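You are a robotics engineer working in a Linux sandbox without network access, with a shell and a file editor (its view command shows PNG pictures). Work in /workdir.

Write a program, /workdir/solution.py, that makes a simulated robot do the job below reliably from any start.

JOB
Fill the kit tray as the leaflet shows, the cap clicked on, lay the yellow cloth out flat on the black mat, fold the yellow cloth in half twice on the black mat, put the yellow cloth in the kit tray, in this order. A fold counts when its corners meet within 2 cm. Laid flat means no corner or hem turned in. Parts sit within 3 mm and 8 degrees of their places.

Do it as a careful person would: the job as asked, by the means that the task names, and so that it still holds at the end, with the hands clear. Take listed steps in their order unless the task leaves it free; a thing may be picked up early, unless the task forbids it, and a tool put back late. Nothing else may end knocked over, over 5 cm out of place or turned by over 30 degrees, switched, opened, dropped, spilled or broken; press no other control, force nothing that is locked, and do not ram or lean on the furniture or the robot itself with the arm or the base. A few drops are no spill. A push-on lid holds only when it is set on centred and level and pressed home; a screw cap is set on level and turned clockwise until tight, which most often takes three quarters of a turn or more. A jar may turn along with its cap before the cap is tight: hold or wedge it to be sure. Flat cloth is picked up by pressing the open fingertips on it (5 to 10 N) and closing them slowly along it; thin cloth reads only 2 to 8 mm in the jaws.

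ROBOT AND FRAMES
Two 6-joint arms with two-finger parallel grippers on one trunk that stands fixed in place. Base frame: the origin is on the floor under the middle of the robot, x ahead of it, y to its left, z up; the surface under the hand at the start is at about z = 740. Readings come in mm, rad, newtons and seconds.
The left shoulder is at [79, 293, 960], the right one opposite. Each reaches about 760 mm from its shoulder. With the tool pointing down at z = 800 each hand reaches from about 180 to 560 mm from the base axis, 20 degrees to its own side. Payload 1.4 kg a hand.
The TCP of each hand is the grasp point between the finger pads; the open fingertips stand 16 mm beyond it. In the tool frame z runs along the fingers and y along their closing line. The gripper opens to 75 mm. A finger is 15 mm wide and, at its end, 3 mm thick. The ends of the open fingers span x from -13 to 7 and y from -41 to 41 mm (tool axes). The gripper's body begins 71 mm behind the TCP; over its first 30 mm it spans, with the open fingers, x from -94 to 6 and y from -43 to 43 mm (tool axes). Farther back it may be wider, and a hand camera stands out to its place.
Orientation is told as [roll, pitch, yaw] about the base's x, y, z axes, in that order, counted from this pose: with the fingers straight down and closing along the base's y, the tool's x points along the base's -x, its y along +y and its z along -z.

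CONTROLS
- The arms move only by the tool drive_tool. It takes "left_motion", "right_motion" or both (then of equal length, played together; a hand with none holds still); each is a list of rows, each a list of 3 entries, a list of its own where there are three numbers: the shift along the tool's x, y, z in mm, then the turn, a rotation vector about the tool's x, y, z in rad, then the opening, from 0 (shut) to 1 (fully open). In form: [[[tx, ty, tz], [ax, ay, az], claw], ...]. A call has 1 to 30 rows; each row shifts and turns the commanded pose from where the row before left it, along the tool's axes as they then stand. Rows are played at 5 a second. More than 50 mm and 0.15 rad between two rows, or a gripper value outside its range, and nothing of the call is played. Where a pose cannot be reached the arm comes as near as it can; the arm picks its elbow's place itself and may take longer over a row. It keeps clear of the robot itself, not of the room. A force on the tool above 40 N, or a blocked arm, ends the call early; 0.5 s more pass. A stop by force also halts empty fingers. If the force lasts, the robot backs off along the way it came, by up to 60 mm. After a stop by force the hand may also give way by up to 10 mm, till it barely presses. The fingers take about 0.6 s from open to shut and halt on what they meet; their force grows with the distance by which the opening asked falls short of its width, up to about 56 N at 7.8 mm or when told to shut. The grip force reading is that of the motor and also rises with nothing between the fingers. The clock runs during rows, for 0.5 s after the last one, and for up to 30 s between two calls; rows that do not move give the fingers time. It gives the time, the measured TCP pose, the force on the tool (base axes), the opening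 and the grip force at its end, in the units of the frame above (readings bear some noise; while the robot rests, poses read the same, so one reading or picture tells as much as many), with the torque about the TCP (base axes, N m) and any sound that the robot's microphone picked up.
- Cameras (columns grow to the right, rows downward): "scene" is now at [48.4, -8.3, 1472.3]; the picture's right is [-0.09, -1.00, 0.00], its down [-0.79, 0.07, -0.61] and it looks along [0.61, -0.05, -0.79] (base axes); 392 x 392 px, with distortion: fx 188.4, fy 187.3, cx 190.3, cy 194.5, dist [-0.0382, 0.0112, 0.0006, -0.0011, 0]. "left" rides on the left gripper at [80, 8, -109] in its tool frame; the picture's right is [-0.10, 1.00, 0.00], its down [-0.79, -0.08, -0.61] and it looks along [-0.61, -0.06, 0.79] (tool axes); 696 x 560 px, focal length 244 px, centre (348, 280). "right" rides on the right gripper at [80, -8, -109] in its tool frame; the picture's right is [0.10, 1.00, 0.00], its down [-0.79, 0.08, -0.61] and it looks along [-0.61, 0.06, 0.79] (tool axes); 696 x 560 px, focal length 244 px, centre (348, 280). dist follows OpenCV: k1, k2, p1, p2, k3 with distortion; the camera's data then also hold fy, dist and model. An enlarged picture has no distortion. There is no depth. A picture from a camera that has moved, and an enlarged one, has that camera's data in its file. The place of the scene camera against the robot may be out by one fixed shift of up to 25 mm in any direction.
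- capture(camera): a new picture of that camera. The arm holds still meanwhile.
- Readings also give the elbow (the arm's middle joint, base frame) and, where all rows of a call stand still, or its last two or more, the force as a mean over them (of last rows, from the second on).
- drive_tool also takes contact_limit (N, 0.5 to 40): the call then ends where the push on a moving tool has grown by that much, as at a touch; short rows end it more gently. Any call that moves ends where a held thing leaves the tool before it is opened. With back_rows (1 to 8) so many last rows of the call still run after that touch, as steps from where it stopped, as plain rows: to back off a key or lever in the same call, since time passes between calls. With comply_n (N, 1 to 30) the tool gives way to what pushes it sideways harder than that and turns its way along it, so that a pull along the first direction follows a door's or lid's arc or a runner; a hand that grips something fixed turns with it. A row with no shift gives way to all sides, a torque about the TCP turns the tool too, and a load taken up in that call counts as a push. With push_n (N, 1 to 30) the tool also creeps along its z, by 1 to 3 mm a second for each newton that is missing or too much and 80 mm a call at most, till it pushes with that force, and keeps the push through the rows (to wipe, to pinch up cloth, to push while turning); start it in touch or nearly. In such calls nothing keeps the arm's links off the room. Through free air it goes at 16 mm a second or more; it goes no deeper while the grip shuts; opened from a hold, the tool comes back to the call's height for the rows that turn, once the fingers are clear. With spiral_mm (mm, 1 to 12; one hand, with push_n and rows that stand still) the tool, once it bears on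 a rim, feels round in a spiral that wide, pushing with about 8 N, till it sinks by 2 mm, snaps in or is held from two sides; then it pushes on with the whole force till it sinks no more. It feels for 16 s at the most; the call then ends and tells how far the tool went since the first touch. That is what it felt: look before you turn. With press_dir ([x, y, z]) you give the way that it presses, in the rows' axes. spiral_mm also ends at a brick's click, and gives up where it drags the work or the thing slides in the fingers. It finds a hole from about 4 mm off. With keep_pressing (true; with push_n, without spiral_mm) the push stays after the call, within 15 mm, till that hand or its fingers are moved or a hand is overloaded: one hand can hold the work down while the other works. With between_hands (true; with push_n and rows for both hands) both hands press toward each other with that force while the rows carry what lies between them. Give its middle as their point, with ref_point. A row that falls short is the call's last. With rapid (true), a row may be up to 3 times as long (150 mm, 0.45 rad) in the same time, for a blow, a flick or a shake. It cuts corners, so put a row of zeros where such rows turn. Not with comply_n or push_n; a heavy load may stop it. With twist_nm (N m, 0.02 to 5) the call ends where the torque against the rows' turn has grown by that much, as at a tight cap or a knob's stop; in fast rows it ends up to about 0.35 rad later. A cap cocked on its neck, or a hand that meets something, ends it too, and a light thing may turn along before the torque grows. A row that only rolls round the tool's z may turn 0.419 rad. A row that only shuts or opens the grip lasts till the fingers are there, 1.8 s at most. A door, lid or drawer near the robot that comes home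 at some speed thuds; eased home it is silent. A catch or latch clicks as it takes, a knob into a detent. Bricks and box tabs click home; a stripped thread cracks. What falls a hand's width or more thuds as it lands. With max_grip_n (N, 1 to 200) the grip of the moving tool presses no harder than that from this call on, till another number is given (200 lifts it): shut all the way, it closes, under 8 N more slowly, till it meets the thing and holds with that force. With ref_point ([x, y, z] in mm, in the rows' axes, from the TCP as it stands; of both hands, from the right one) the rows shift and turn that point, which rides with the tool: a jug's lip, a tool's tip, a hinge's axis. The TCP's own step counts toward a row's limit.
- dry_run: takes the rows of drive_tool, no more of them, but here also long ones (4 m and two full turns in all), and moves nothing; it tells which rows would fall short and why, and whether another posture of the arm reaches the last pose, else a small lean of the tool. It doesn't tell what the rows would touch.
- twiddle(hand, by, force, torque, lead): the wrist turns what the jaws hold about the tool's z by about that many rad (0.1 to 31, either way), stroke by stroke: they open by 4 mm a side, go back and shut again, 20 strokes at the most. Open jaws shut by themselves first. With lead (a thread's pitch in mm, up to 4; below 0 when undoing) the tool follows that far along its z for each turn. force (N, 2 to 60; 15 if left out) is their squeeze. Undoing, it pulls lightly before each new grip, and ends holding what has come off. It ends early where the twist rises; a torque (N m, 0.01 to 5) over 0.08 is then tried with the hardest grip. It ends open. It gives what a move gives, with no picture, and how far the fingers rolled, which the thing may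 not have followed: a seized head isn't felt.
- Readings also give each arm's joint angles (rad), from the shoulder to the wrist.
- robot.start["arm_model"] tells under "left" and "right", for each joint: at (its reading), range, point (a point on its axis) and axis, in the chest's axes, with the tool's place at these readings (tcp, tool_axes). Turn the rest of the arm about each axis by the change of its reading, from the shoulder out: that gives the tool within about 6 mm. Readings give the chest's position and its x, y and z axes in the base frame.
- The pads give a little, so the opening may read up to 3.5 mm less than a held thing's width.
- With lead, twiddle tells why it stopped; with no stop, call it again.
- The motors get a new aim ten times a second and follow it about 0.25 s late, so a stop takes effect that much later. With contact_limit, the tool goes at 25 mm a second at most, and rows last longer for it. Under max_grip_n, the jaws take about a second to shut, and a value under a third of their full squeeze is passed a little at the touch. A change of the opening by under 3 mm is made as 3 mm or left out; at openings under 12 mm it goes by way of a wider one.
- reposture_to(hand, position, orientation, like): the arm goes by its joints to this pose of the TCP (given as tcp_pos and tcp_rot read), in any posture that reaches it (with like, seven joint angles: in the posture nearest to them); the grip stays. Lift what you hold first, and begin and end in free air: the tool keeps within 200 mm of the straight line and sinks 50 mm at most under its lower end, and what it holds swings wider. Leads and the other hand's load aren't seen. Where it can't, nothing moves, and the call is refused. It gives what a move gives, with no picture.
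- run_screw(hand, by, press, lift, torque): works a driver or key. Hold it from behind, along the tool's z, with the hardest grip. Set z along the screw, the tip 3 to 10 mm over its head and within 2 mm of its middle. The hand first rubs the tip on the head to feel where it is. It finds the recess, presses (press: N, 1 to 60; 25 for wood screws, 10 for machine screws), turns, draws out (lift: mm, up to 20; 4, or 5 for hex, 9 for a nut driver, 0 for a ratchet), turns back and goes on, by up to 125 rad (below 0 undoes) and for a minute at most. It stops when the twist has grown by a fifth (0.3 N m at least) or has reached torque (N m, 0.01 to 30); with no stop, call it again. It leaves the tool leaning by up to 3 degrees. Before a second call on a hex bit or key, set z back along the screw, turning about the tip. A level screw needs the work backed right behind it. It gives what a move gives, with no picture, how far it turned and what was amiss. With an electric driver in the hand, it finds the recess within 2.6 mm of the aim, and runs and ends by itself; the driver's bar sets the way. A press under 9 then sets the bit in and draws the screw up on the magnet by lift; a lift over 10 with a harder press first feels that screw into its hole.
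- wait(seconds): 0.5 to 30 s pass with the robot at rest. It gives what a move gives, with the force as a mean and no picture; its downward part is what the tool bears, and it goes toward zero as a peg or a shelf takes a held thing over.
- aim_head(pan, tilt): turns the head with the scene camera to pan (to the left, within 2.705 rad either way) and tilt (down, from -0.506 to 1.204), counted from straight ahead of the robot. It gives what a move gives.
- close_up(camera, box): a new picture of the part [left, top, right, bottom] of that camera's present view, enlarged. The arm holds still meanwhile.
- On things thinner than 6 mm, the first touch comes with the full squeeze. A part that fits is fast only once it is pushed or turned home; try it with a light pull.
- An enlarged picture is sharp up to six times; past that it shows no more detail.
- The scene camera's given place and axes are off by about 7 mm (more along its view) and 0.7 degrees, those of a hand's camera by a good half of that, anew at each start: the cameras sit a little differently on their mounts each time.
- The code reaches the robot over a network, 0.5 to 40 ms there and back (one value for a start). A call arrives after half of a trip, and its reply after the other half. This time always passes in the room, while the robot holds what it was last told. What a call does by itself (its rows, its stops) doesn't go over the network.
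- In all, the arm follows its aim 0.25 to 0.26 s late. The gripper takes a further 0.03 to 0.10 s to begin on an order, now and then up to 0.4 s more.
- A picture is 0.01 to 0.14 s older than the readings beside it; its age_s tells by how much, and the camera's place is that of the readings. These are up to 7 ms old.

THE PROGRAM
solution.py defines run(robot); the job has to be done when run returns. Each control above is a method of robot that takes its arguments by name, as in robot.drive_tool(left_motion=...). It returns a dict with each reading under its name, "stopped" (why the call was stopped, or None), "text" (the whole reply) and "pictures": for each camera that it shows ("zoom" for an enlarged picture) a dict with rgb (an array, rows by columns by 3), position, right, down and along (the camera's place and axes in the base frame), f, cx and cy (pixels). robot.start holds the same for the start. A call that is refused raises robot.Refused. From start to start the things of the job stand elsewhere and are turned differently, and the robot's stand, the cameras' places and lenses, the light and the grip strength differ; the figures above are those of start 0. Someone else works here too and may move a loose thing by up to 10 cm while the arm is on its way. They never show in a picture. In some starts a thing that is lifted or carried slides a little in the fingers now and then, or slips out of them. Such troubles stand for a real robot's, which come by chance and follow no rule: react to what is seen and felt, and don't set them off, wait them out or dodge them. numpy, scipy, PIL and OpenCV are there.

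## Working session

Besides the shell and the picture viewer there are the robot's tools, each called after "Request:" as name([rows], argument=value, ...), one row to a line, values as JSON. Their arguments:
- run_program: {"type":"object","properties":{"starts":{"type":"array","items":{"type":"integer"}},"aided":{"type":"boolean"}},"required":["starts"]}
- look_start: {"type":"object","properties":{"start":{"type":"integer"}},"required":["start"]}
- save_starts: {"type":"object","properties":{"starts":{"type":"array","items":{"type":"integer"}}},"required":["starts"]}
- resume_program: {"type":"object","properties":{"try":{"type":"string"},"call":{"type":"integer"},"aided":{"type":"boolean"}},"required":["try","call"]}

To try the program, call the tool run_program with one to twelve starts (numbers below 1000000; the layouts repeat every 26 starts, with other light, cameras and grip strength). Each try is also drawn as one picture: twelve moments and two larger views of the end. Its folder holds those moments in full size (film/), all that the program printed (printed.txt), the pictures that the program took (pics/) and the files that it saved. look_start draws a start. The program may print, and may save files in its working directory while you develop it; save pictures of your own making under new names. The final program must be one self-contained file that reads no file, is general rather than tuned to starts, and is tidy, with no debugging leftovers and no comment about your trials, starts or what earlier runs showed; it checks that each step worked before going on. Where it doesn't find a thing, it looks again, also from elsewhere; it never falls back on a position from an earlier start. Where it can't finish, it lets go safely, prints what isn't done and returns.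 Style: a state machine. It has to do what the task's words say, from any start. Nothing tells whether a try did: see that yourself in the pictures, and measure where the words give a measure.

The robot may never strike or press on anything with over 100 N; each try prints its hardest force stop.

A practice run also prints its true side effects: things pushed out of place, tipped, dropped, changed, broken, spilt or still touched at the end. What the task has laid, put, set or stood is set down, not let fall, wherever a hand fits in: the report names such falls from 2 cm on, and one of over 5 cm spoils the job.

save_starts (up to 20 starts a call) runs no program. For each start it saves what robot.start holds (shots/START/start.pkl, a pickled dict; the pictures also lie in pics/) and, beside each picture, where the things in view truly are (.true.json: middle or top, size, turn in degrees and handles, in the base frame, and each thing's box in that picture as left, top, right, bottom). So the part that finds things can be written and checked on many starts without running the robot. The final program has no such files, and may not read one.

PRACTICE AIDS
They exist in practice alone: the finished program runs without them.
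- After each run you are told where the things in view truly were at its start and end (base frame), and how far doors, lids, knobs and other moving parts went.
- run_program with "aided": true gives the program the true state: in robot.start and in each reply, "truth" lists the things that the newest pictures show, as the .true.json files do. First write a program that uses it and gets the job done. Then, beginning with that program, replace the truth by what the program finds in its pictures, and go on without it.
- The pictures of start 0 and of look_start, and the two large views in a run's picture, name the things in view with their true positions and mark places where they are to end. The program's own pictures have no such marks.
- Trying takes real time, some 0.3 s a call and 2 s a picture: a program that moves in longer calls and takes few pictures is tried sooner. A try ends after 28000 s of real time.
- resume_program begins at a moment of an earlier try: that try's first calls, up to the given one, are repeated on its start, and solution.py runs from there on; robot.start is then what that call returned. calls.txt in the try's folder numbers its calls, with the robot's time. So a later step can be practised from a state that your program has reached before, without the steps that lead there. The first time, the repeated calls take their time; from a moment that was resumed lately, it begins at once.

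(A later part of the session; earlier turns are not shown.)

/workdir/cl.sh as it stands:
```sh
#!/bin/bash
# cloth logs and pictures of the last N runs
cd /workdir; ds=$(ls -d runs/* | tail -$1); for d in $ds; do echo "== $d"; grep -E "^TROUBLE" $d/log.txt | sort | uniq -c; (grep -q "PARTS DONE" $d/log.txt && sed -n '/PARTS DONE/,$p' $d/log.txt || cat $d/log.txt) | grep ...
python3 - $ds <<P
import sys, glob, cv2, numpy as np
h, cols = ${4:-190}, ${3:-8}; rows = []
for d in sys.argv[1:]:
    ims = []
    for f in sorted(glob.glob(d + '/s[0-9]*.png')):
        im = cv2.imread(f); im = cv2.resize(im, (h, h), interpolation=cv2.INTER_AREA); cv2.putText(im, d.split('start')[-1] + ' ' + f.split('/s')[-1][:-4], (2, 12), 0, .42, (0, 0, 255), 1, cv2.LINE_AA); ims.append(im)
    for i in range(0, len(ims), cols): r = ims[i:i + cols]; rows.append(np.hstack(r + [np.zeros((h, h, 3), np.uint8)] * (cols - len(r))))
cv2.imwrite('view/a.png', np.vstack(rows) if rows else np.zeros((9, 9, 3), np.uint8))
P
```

View /workdir/view/a.png

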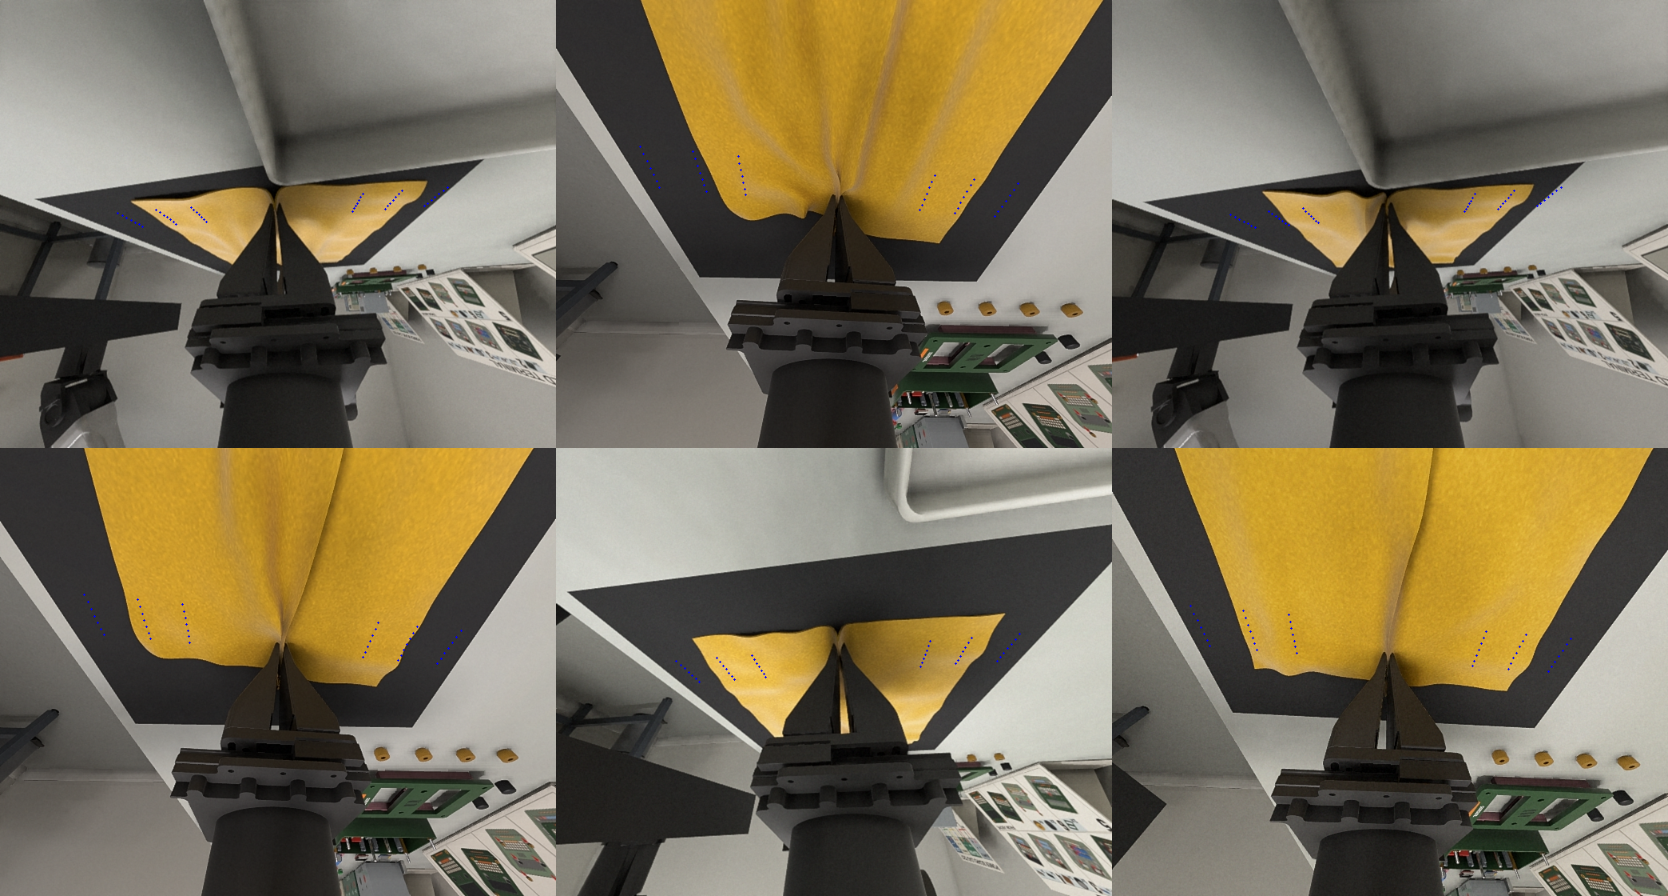

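```bash
cd /workdir; for s in 124 128 121; do grep -h -A1 "  flaps " runs/173_start$s/log.txt | grep -v "^--" | sed 's/   */ /g; s/miss.*//' | paste - - | cut -c1-120; done; cat runs/173_*/log.txt | grep "unmoved" | awk '{printf "%s/%s ", $2, $3}'; echo; cat runs/173_*/log.txt | grep "stands" | awk '{k=$2; if ($4>0) printf "%s %s/%s; ", $2,$4,$3}' | cut -c1-900; echo; for d in runs/173_*; do echo $d $(grep "^STATE" $d/log.txt | tail -1) looks $(grep -c "^#" $d/log.txt) parts $(grep -B3 "PARTS DONE" $d/log.txt | grep STATE | tail -1 | cut -d' ' -f3-) $(grep "^TROUBLE" $d/log.txt | sort | uniq -c | cut -c1-60 | sed 's/TROUBLE//'); done
```

```text
 flaps left [110. 113.] gap 2.1 	 true flaps [[-19.0, 109.0], [-20.0, -108.0]]
 flaps right [110. 111.5] gap 2.1 	 true flaps [[-20.0, 105.0], [-19.0, -114.0]]
 flaps left [109.5 118. ] gap 2.3 	 true flaps [[-18.0, 102.0], [-19.0, -111.0]]
 flaps right [111. 114.] gap 2.3 	 true flaps [[-19.0, 107.0], [-20.0, -110.0]]
 flaps left [115.5 115.5] gap 2.3 	 true flaps [[-19.0, 109.0], [-20.0, -108.0]]
 flaps left [112.5 110. ] gap 2.4 	 true flaps [[-24.0, 109.0], [-18.0, -107.0]]
 flaps right [109.5 111.5] gap 2.4 	 true flaps [[-18.0, 105.0], [-16.0, -109.0]]
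129/546 91/325 16/587 24/646 0/595 63/769 1/597 0/543 2/734 39/665 5/437 1/675 2/696 46/649 15/864 12/581 44/790 7/615 4/501 0/531 0/497 13/211 0/280 9/424 19/454 0/493 5/512 0/762 0/642 71/830 0/606 139/903 47/592 0/236 2/791 13/571 0/603 0/360 0/43 2/283 27/841 11/596 0/654 0/613 0/632 363/896 424/922 228/513 130/399 28/603 4/626 1/629 11/253 0/102 1/355 0/583 0/760 0/796 0/690 0/807 0/781 0/796 0/781 0/791 0/778 7/842 0/686 0/785 0/700 0/647 0/670 60/301 2/212 0/409 2/584 13/340 0/34 0/177 0/387 0/756 1/568 5/372 0/301 1/92 0/807 2/619 1/278 0/0 10/396 18/770 0/602 0/793 0/781 0/797 0/480 7/238 0/93 0/469 10/560 0/443 0/786 0/802 0/798 0/777 0/308 0/660 0/781 0/793 0/788 0/515 0/701 0/789 0/779 0/791 

runs/173_start105 STATE flatten 1520.8 81 2666 looks 18 parts 320.6 16 368 1 a finger stuck on the mat 6 the cloth was not held by its corners 1 the left hand cannot reach [340. 169. 763.]
runs/173_start107 STATE flatten 1393.5 58 2202 looks 18 parts 391.3 21 382 2 an arm was stopped on its way: None 1 the cloth was not held by its corners
runs/173_start111 STATE inspect 890.6 55 1321 looks 8 parts 408.4 23 398 1 the cap did not get to its place
runs/173_start112 STATE survey 1538.8 83 1252 looks 0 parts 12 the cap is not in view
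runs/173_start114 STATE inspect 1133.0 84 1620 looks 16 parts 331.6 22 315 2 the brush was not picked up 3 the cloth has been moved 1 the second fold did not take both layers
runs/173_start120 STATE flatten 1273.4 60 1756 looks 18 parts 407.8 26 425 2 the cap was not picked up
runs/173_start121 STATE inspect 567.9 36 959 looks 7 parts 255.0 11 290
runs/173_start123 STATE fill 346.0 24 411 looks 0 parts 10 no hand can take a part where it has to go 1 the right hand cannot reach [ 590. -105. 82 1 the right hand cannot reach [ 593. -106. 82
runs/173_start124 STATE inspect 752.0 83 1281 looks 7 parts 323.6 16 358
runs/173_start127 STATE inspect 773.0 54 1178 looks 6 parts 377.5 20 370
runs/173_start128 STATE inspect 918.4 59 1393 looks 11 parts 396.9 21 450 1 an arm was stopped on its way: None 1 an arm was stopped on its way: stopped in ro
runs/173_start129 STATE flatten 1027.7 76 1249 looks 18 parts 277.4 13 283 1 an arm was stopped on its way: None
```

```bash
cd /workdir; ./cl.sh 12 "^XX" 18 105 >/dev/null
```

```text
(no output)
```

View /workdir/view/a.png

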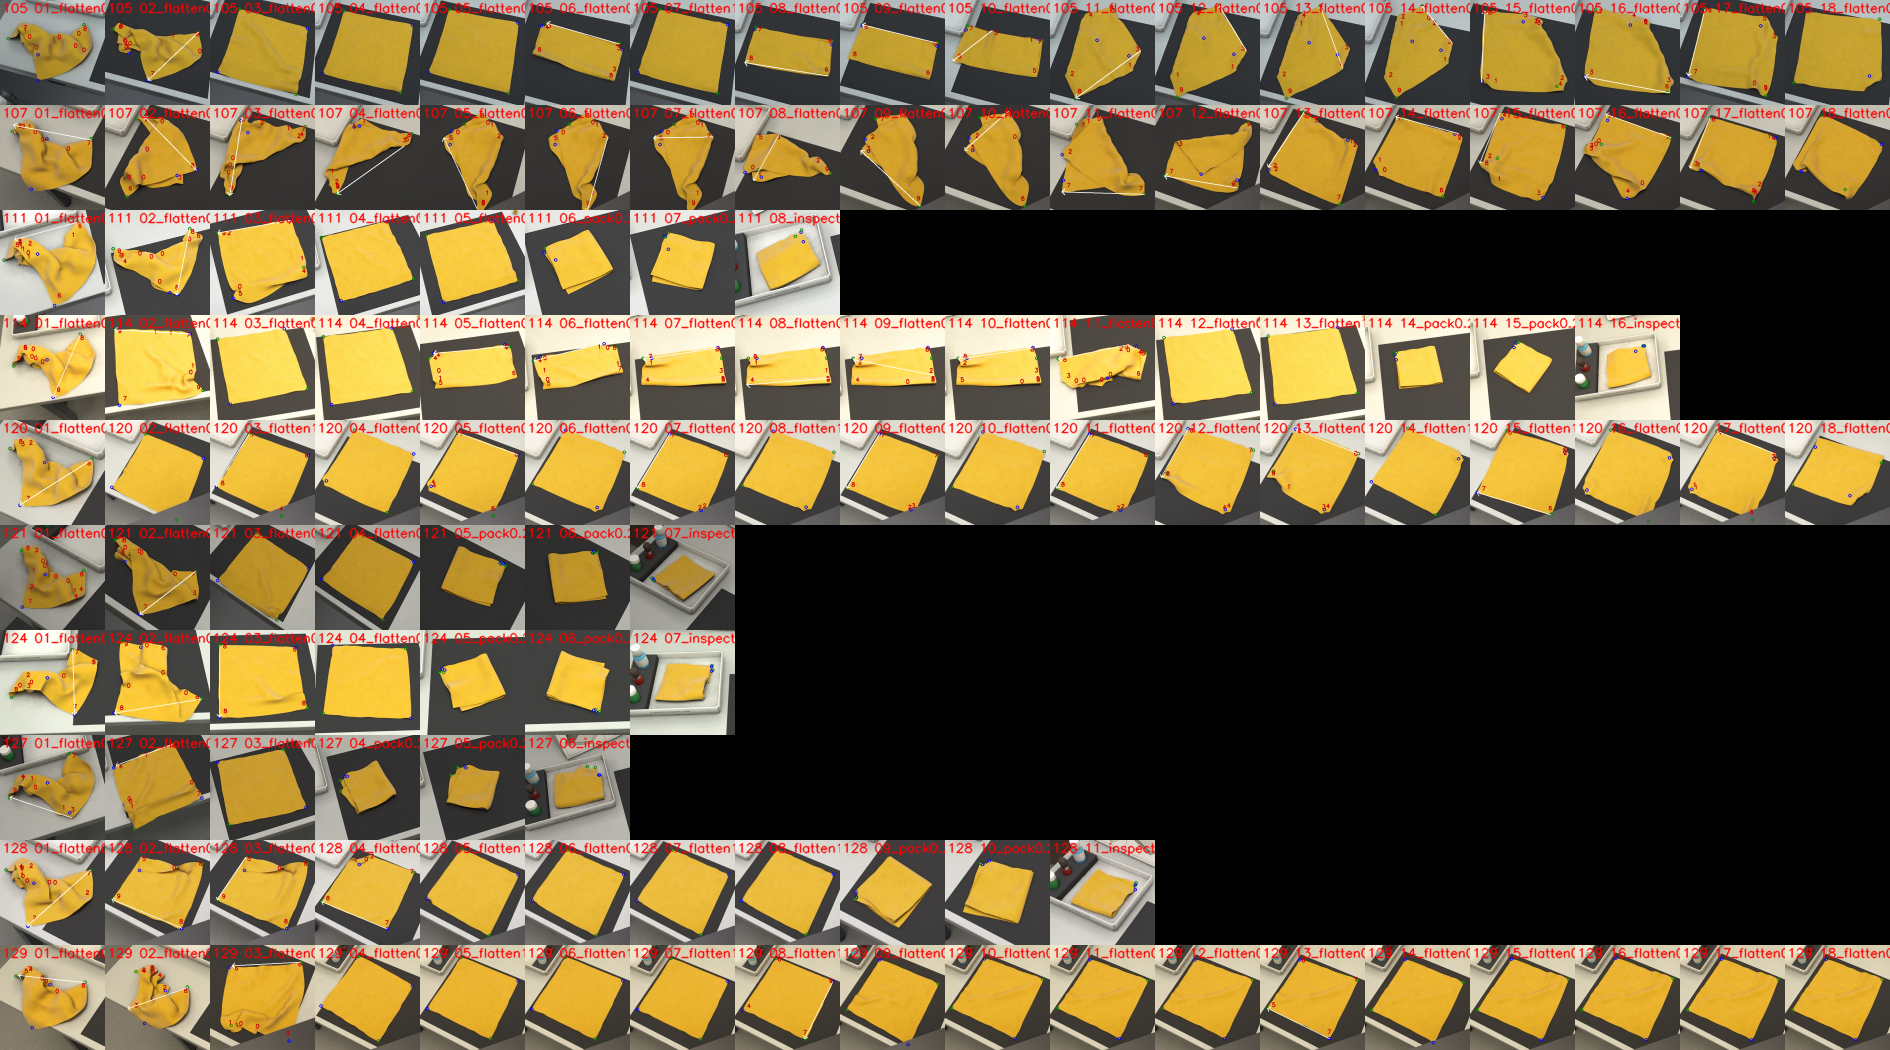

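```bash
cd /workdir && wc -l src/*.py && cat src/80_job.py
```

```text
    27 src/00_head.py
   283 src/10_geometry.py
   298 src/20_arm.py
   403 src/30_rig.py
   247 src/40_tray.py
   130 src/55_cloth_sight.py
   151 src/58_bench.py
   349 src/59_parts.py
   310 src/60_cloth_moves.py
   306 src/61_spreading.py
   396 src/62_folding.py
   297 src/80_job.py
  3197 total


# ---------------------------------------------------------------- the job, as a state machine

class Job:
    """Each state is a method that does one step, checks it, and names the next state."""

    STEPS = 160             # how many steps the job may take
    PATIENCE = 12           # how many of them may go wrong in a row

    def __init__(self, robot):
        self.rig = Rig(robot)
        self.bench = self.parts = self.cloth = self.home = None
        self.sheet = self.fold = self.facing = None
        self.troubles, self.clearings, self.widest, self.towed = 0, 0, 0.0, False
        self.begin("flatten")

    def run(self, state="calibrate"):
        reason = "it takes too many steps"
        for _ in range(self.STEPS):
            log('STATE', state, self.rig.reply["clock"], round(time.process_time()), round(time.time() - G.setdefault('t0', time.time())))
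            try:
                following = getattr(self, state)()
                self.troubles *= state in ("survey", "flatten")
            except Exception as trouble:
                log('TROUBLE', trouble, *([] if isinstance(trouble, Trouble) else [__import__('traceback').format_exc()[-600:]]))
                following, self.troubles = "survey" if self.bench else "calibrate", self.troubles + 1
                self.rig.variety += 0.3
                    self.let_go()
                if self.troubles >= self.PATIENCE:
                    reason = trouble
                    break
            state = following
            if state == "done":
                return
            self.let_go()
        print(f"Stopped in the step '{state}', as {reason}. Not done: {', '.join(self.left_to_do())}.")

    def left_to_do(self):
        steps = [f"putting the {part.name} in its place" for part in PARTS if not (self.bench and self.bench.seated(part))]
        steps += ["laying the cloth out flat", "folding it twice"] * (self.stage == "flatten")
        return steps + ["putting the cloth in the tray"]

    def let_go(self):
        """Set down what the hands hold, and take them out of the way."""
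        rig = self.rig
        if self.cloth is not None:
            self.cloth.let_go()
        for arm in rig.arms:
            arm.relax()
            if len(arm.load) and not (arm.gap > 12 and self.parts.put_aside(arm)):
                self.parts.release(arm)
        rig.park(*rig.arms)

    def calibrate(self):
        rig = self.rig
        rig.park(*rig.arms)
        rig.locate_mat()
        for arm in rig.arms:
            rig.locate_fingers(arm)
            rig.calibrate(arm)
            rig.park(arm)
        self.bench = Bench(rig)
        self.parts, self.cloth = PartHands(rig, self.bench), FoldHands(rig, self.bench)
        return "survey"

    def survey(self):
        """Look where the tray and the loose parts are now."""
        bench = self.bench
        self.rig.park(*self.rig.arms)
        if not bench.look_at_tray() or not bench.look_at_cloth():
            raise Trouble("the tray or the cloth is not in view")
        bench.check_seats()
        missing = bench.look_for([part for part in PARTS if not bench.seated(part)])
        if missing:
            raise Trouble(f"the {missing[0].name} is not in view")
        loose = [part for part in PARTS if not bench.seated(part)]
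        if not loose:
            if self.home and norm(bench.tray.xy - self.home.xy) < 20:
                self.home = None
            return "place_tray" if norm(bench.tray.xy - self.tray_place().xy) >= 20 else self.stage
        if self.crowded(loose[0]) and self.clearings < 3:
            return "clear"
        return "fetch_tray" if max(self.parts.seat_cost(part, bench.tray) for part in loose) > 0.65 else "fill"

    def crowded(self, part):
        """Whether the cloth lies so near the part that a finger would catch it."""
        xy = self.bench.poses[part][0][:2]
        return cv2.pointPolygonTest(self.bench.cloth.astype(np.float32), tuple(xy), True) > -part.radius - 8

    def clear(self):
        """Draw the cloth away from the part that is to be picked up next."""
        self.clearings += 1
        part = next(part for part in PARTS if not self.bench.seated(part))
        plan = self.cloth.plan_clearing(self.bench.poses[part][0][:2]); log('   clear', part.name, bool(plan))
        if plan is not None:
            self.cloth.shove(*plan)
        return "survey"

    def slide_tray(self, drag):
        """Move one part out of the tray's way or, if there is none, slide the tray; True in that case."""
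        bench, parts = self.bench, self.parts
        if drag.cost == np.inf:
            raise Trouble("no hand can slide the tray")
        for part in PARTS:
            if not bench.seated(part) and drag.sweeps(part, bench.poses[part][0][:2]):
                spots = parts.free_spots(part)
                spots = spots[~drag.sweeps(part, spots) & (np.abs(drag.target.local(spots)) > Tray.HALF + 60).any(-1)]
                self.move_part(*parts.plan_relay(part, spots, drag.target.seat(part))[1:], parts.set_down)
                return False
        if not drag.run():
            raise Trouble("the tray did not follow the hand")
        bench.move_tray(drag.target)
        return True

    def move_part(self, source, target, finish):
        if source is None:
            raise Trouble("no hand can take a part where it has to go")
        log(source.part.name, finish.__name__, source.arm.name, 'tilt', round(np.arccos(-source.axes[2, 2]), 2), target.pose[0].round()); G['arm'] = source.arm
        if not self.parts.pick(source):
            raise Trouble(f"the {source.part.name} was not picked up")
        if not finish(target):
            raise Trouble(f"the {source.part.name} did not get to its place")
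        self.rig.variety = 0.0

    def fetch_tray(self):
        """Slide the tray along the bench until the hands reach its holes with ease."""
        rig, tray = self.rig, self.bench.tray
        self.home = self.home or tray
        options = []
        obstacles, rig.obstacles = rig.obstacles, {}
        for offset in np.stack(grid([0, -25], np.arange(-240, 241, 40)), -1):
            target = Tray(tray.xy + offset @ rig.mat.axes, tray.yaw)
            if rig.mat.local(target.hull())[:, 1].max() < 460:
                cost = max(self.parts.seat_cost(part, target) for part in PARTS)
                options.append((cost + norm(offset) / 1000 + 0.1 * (offset[0] != 0), target))
        rig.obstacles = obstacles
        target = min(options, key=lambda option: option[0])[1]
        log('fetch', rig.mat.local(target.xy) - rig.mat.local(tray.xy))
        if norm(target.xy - tray.xy) < 1:
            return "fill"
        self.slide_tray(Drag(rig, tray, target))
        return "survey"

    def fill(self):
        """Put the next part in its place, or nearer to it."""
        bench, parts = self.bench, self.parts
        part, *others = [part for part in PARTS if not bench.seated(part)]
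        cost, *holds = parts.plan(part, bench.poses[part], bench.seat(part), 40)
        if cost > 0.85:
            relay_cost, *relay = parts.plan_relay(part, parts.free_spots(part), bench.seat(part))
            log('relay', cost, relay_cost)
            if min(cost, relay_cost) == np.inf and others:
                # Another part stands in the hand's way: the nearest goes first.
                place = bench.poses[part][0]
                other = min(others, key=lambda other: norm(bench.poses[other][0] - place))
                spots = parts.free_spots(other)
                relay_cost, *relay = parts.plan_relay(other, spots[norm(spots - place[:2]) > 280], bench.tray.seat(other))
            if relay_cost < cost - 0.1:
                self.move_part(*relay, parts.set_down)
                return "survey"
        self.move_part(*holds, parts.insert)
        return "survey"

    def tray_place(self):
        """Where the filled tray is to stand: where it was found, but off the mat until the cloth is in it."""
        mat, home = self.rig.mat, self.home or self.bench.tray
        overlap = MAT_HALF[1] + 25 - mat.local(home.hull())[:, 1].min()
        return home if self.stage == "inspect" or overlap < 35 else Tray(home.xy + mat.axes[1] * overlap, home.yaw)

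    def place_tray(self):
        self.home = self.home or self.bench.tray
        self.slide_tray(Drag(self.rig, self.bench.tray, self.tray_place()))
        return "survey"

    def look_at_cloth(self, height, yaw):
        self.rig.park(*self.rig.arms)
        if not self.bench.look_at_cloth(height, closely=True):
            raise Trouble("the cloth is not in view")
        self.sheet, self.cloth.untouched = Sheet(self.bench.cloth, yaw), True
        SHOW(self.sheet, name=self.stage)
        return self.sheet

    def begin(self, stage):
        """Go on to a stage of the cloth's handling, which is taken up again after a trouble."""
        self.stage, self.strokes = stage, 0
        return stage

    def on_mat(self, sheet):
        return (np.abs(self.rig.mat.local(sheet.corners)) < MAT_HALF - 3).all()

    def flatten(self):
        """Choose by the cloth's outline what it needs next to lie flat on the mat."""
        hands, sheet = self.cloth, self.look_at_cloth(3, self.rig.mat.yaw)
        hands.lanes = hands.lanes or hands.find_lanes()
        gained = sheet.area > self.widest + 2500 or sheet.open
        self.widest, self.rig.variety = max(sheet.area, self.widest - 1500), 0.0 if gained else min(self.rig.variety + 0.15, 1.0)
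        if (np.abs(self.bench.tray.bed.local(sheet.outline.mean(0))) < 95).all():
            return "take_out"
        if sheet.flat and self.on_mat(sheet):
            return "halve"
        return "smooth" if sheet.open and self.strokes < 4 else "lay_out"

    def smooth(self):
        """Roll out a tucked corner, or press the corners down and square the cloth up."""
        hands, sheet = self.cloth, self.sheet
        self.strokes += 1
        plan = sheet.nicks.max() > 14 and hands.plan_roll(sheet, sheet.nicks.argmax())
        log('   roll', bool(plan))
        if not plan and (sheet.nicks.max() < 9 or self.strokes == 1):
            plan = hands.plan_smoothing(sheet, hands.lanes[0][0])
        log('   stroke', plan and (round(plan[0], 2), [(self.rig.mat.local(t[0]).round(), (t[-1] - t[0]).round()) for t in plan[1].values()]))
        if not plan:
            return "lay_out"
        hands.hints, hands.tried = [], []
        hands.shove(*plan[1:])
        return "flatten"

    def lay_out(self):
        """Lift the cloth by two of its corners, or by one, and lay it out again."""
        hands, sheet = self.cloth, self.sheet
        self.strokes = 0
        corners = hands.corners_of(sheet, self.bench.views)
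        grabs = hands.grabs_of(sheet, corners, self.bench.views[0])
        plan = hands.best_grab(grabs)
        worth, best = plan[0].worth if plan else 0.0, grabs[0].worth if grabs else 0.0
        SHOW2(corners, grabs, plan)
        towing = worth < 0.6 * best and best > 0.2 and not self.towed and not sheet.open and hands.plan_tow(grabs[0])
        self.towed = bool(towing)
        if towing:
            held = hands.tow(*towing)
        elif worth > 0.1:
            held = hands.lay_by_pair(*plan)
        else:
            beliefs = self.rig.varied([corner.belief for corner in corners])
            trailing = next(filter(None, (hands.plan_trail(corners[i]) for i in np.argsort(-beliefs))), None)
            held = hands.trail(*trailing) if trailing else hands.fetch(sheet.outline.mean(0))
        if not held:
            raise Trouble("the cloth was not held by its corners")
        return "flatten"

    def take_out(self):
        """Bring cloth that lies badly in the tray back on to the mat."""
        bed = self.bench.tray.bed
        del self.rig.obstacles["bed"]
        if not self.cloth.fetch(bed.world(np.clip(bed.local(self.sheet.outline.mean(0)), -50, 50))):
            raise Trouble("the cloth did not come out of the tray")
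        return "survey"

    def halve(self):
        """Make the first fold."""
        plan = self.cloth.plan_halving(self.sheet.corners, self.bench.tray.bed)
        if plan is None:
            return "smooth" if self.strokes < 4 else "lay_out"
        self.fold = plan[-1]
        log('   halve', self.rig.mat.local(self.fold.hem.loose).round(), self.fold.hem.along.round(2), self.fold.arm.name, 'turn', round(plan[2], 2))
        if not self.cloth.halve(*plan):
            raise Trouble("the cloth was not held on its middle line")
        return "quarter"

    def quarter(self):
        """Make the second fold."""
        hem = self.fold.hem
        if not self.cloth.quarter(self.fold):
            raise Trouble("the second fold did not take both layers")
        self.facing = heading(hem.along)
        return self.begin("pack")

    def pack(self):
        """Check the folds, and put the cloth in the tray or shove it to where it can be gripped for that."""
        hands, bed, sheet = self.cloth, self.bench.tray.bed, self.look_at_cloth(5, self.facing)
        if not sheet.quartered or not self.on_mat(sheet) or self.strokes > 7:
            return self.begin("flatten")
        self.strokes, self.facing = self.strokes + 1, sheet.frame.yaw
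        ends = self.fold.hem.pad()[1]
        plan = hands.plan_packing(sheet.frame, sheet.corners, ends, bed)
        if plan is None or plan.cost > 0.5 + 0.3 * self.strokes:
            found = hands.plan_shove(sheet.frame, ends, bed)
            log('   shove', plan and round(plan.cost, 2), found and (round(found[0], 2), self.rig.mat.local(found[1].xy), round(wrap(found[1].yaw - sheet.frame.yaw), 2), [a.name for a in found[2][0]]))
            if found is not None:
                self.facing = found[1].yaw
                hands.shove(*found[2])
                return "pack"
        if plan is None:
            raise Trouble("no hand can grip the folded cloth")
        if hands.deliver(plan):
            self.begin("inspect")
        return "survey"

    def inspect(self):
        """Check that the cloth lies folded in the tray."""
        bed = self.bench.tray.bed
        sheet = self.look_at_cloth(9, bed.yaw)
        log('   bed', bed.local(sheet.corners).round().tolist(), np.abs(bed.local(sheet.outline)).max(0).round())
        return "done" if sheet.area < 21500 and (np.abs(bed.local(sheet.outline)) < 102).all() else self.begin("flatten")
```

```bash
cd /workdir && for s in 129 120; do echo "== $s"; sed -n '/PARTS DONE/,$p' runs/173_start$s/log.txt | cut -c1-170 | head -60; done
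```

```text
== 129
PARTS DONE at call 248
STATE flatten 277.4 13 283
  truth [[-97, 428, 2], [-77, 329, 1], [-29, 248, 1], [-190, 310, -31]] top 52.0 open 0.32 pairs [94, 101, 119, 154, 176, 192]
#1 call 252 area 19693 sides [192. 122.  64. 229.] diag [257. 149.] nicks [21.1 10.5 21.5  7.7] bulge 48.3
STATE lay_out 278.3 19 291
   grab (np.float64(0.29), 185, [-92, 422], [-32, 248]) cpu 20
   unmoved 0 469
   take left [-63. -15.] 0.0
TROUBLE an arm was stopped on its way: None
STATE survey 321.3 21 355
   stands spray 955 0
   stands brush 473 0
   stands tube 814 0
STATE flatten 322.0 21 357
  truth [[-74, 414, 1], [-87, 302, 1], [-51, 256, 1], [-178, 322, -50]] top 49.0 open 0.3 pairs [58, 106, 112, 147, 152, 159]
#2 call 277 area 17465 sides [177. 114.  73. 223.] diag [260. 130.] nicks [37.   0.7 22.   5.5] bulge 38.6
STATE lay_out 322.9 21 358
   grab (np.float64(0.22), 156, [-173, 355], [-54, 254]) cpu 21
   unmoved 10 560
   take left [0. 9.] 0.0
   take right [-26.   7.] 0.0
   gaps 2.2 2.4 width 93 span 154 turn 1.09 lane [20. -0.] 0.8 (-1, 280) [42.0, 42.0]
STATE flatten 386.5 23 502
   peek 284 [ 233.67 -154.74] True
   peek 7 [ 164.7  -195.69] True
  truth [[-124, -24, 1], [31, 65, 1], [148, -129, 1], [-93, -182, 1]] top 25.0 open 0.71 pairs [161, 179, 227, 246, 276, 292]
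#3 call 324 area 46574 sides [181. 194. 243. 253.] diag [275. 334.] nicks [ 3.3  7.6  1.6 22.9] bulge 7.7
STATE lay_out 414.2 24 525
   grab (np.float64(0.6), 214, [41, 58], [146, -128]) cpu 24
   unmoved 0 443
   take left [4. 7.] 0.0
   take right [20.  1.] 0.0
   gaps 2.1 2.2 width 152 span 154 turn 0.92 lane [20. 38.] 0.8 (1, 280) [42.0, 42.0]
STATE flatten 464.6 25 620
   peek 82 [234.57 -82.13] True
  truth [[-137, -62, 1], [-117, 180, 1], [136, 165, 1], [105, -87, 1]] top 8.0 open 0.97 pairs [243, 244, 254, 254, 347, 356]
#4 call 359 area 64381 sides [256. 246. 248. 255.] diag [362. 348.] nicks [5.  0.8 3.  3.5] bulge 4.0
STATE smooth 482.0 27 633
   roll False
   stroke (np.float64(0.0), [(array([-101.,  164.]), array([ -4., -15.])), (array([ 96., -73.]), array([ 26., -27.]))])
   unmoved 0 786
STATE flatten 499.3 27 653
   peek 70 [ 234.81 -112.13] True
  truth [[-109, -86, 1], [-112, 166, 1], [141, 168, 1], [141, -88, 1]] top 6.0 open 1.0 pairs [250, 252, 254, 256, 357, 359]
#5 call 380 area 66382 sides [255. 254. 256. 254.] diag [360. 361.] nicks [1.9 0.8 3.1 2.2] bulge 3.2
STATE halve 515.6 27 666
STATE smooth 515.6 36 674
   roll False
   stroke (np.float64(0.0), [(array([-97., 153.]), array([ 1., -4.])), (array([130., -74.]), array([ 2., -2.]))])
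   unmoved 0 802
STATE flatten 540.6 36 699
   peek 69 [ 234.83 -112.73] True
  truth [[-109, -86, 1], [-113, 164, 1], [142, 168, 1], [142, -88, 1]] top 6.0 open 1.0 pairs [250, 251, 255, 256, 357, 359]
#6 call 401 area 66338 sides [256. 252. 255. 255.] diag [359. 360.] nicks [2.2 0.8 1.1 2.2] bulge 3.1
STATE halve 557.8 36 713
STATE smooth 557.8 45 722
   roll False
   stroke (np.float64(0.0), [(array([-97., 151.]), array([ 3., -3.])), (array([129., -75.]), array([ 3., -2.]))])
   unmoved 0 798
STATE flatten 582.5 46 748
== 120
PARTS DONE at call 357
STATE flatten 407.8 26 425
  truth [[-30, 415, 2], [-29, 316, 1], [25, 218, 1], [-144, 303, 1]] top 65.0 open 0.32 pairs [99, 112, 115, 159, 189, 205]
#1 call 361 area 18787 sides [224. 142.   2. 261.] diag [262. 142.] nicks [28.2  9.2 10.2  8.6] bulge 54.4
STATE lay_out 408.6 29 430
   grab (np.float64(0.63), 185, [-143, 303], [21, 217]) cpu 29
   unmoved 1 355
   take left [0. 5.] 0.0
   take right [-14.   2.] 0.0
   take right [-2.  4.] 0.0
   gaps 2.2 2.2 width 108 span 144 turn -0.88 lane [-0. 38.] -0.77 (-1, 330) [42.0, 52.0]
STATE flatten 481.9 31 595
   peek 201 [218.24 -83.08] True
  truth [[90, 173, 1], [82, -76, 1], [-158, -74, 2], [-151, 176, 1]] top 12.0 open 0.96 pairs [240, 240, 250, 250, 343, 350]
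#2 call 408 area 61882 sides [244. 248. 244. 252.] diag [354. 344.] nicks [ 0.5  1.4 11.2  6.4] bulge 6.5
STATE smooth 494.2 32 604
   roll False
   stroke (np.float64(0.0), [(array([-140.,  153.]), array([ 18., -20.])), (array([ 71., -66.]), array([ 24., -35.]))])
   unmoved 0 583
STATE flatten 509.9 32 625
   peek 152 [ 218.34 -104.58] True
  truth [[120, 169, 1], [121, -86, 1], [-128, -80, 1], [-128, 172, 1]] top 9.0 open 1.0 pairs [248, 249, 252, 255, 351, 358]
#3 call 427 area 64443 sides [248. 251. 253. 255.] diag [354. 358.] nicks [1.3 1.5 9.1 3.7] bulge 6.5
STATE smooth 522.8 32 635
   roll False
   stroke False
STATE lay_out 522.8 32 635
   grab (np.float64(0.72), 245, [-127, 171], [118, 167]) cpu 33
   unmoved 0 760
   take left [0. 4.] 0.0
   take right [11.  4.] 0.0
   gaps 2.2 2.2 width 157 span 157 turn -0.04 lane [60. 38.] 0.8 (1, 280) [42.0, 42.0]
STATE flatten 575.5 34 743
  truth [[192, 163, 1], [183, -88, 1], [-63, -81, 1], [-45, 155, 1]] top 8.0 open 0.98 pairs [237, 237, 246, 251, 333, 353]
#4 call 458 area 64395 sides [252. 251. 251. 253.] diag [358. 354.] nicks [ 2.2 10.3  6.7  4.4] bulge 3.7
STATE smooth 581.8 35 748
   roll False
   stroke (np.float64(0.0), [(array([-46., 153.]), array([-50.,  45.])), (array([167., -78.]), array([-37.,  40.]))])
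   unmoved 0 796
STATE flatten 597.4 35 769
   peek 128 [ 218.25 -111.48] True
  truth [[129, 170, 1], [132, -86, 1], [-114, -86, 1], [-110, 152, 1]] top 9.0 open 0.99 pairs [238, 239, 246, 255, 339, 352]
#5 call 475 area 65362 sides [256. 252. 254. 255.] diag [357. 361.] nicks [ 1.6 10.6  8.5  3.4] bulge 5.9
STATE smooth 608.7 36 777
   roll False
   stroke False
STATE lay_out 608.7 36 777
   grab (np.float64(0.63), 253, [128, 168], [130, -85]) cpu 36
   unmoved 0 690
   take left [6. 1.] 0.0
   take right [19. -7.] 0.0
   gaps 2.2 2.2 width 152 span 154 turn 1.47 lane [60. 38.] 0.8 (1, 280) [42.0, 42.0]
STATE flatten 665.2 37 883
  truth [[-62, 168, 1], [192, 163, 1], [188, -83, 2], [-49, -71, 1]] top 8.0 open 0.99 pairs [238, 239, 247, 254, 336, 355]
#6 call 515 area 64641 sides [253. 251. 252. 252.] diag [358. 356.] nicks [ 1.8  1.1 13.1  6.7] bulge 4.9
STATE smooth 672.5 38 888
   roll False
   stroke (np.float64(0.0), [(array([-49., 150.]), array([-46.,  45.])), (array([173., -75.]), array([-43.,  42.]))])
   unmoved 0 807
STATE flatten 689.4 38 904
```

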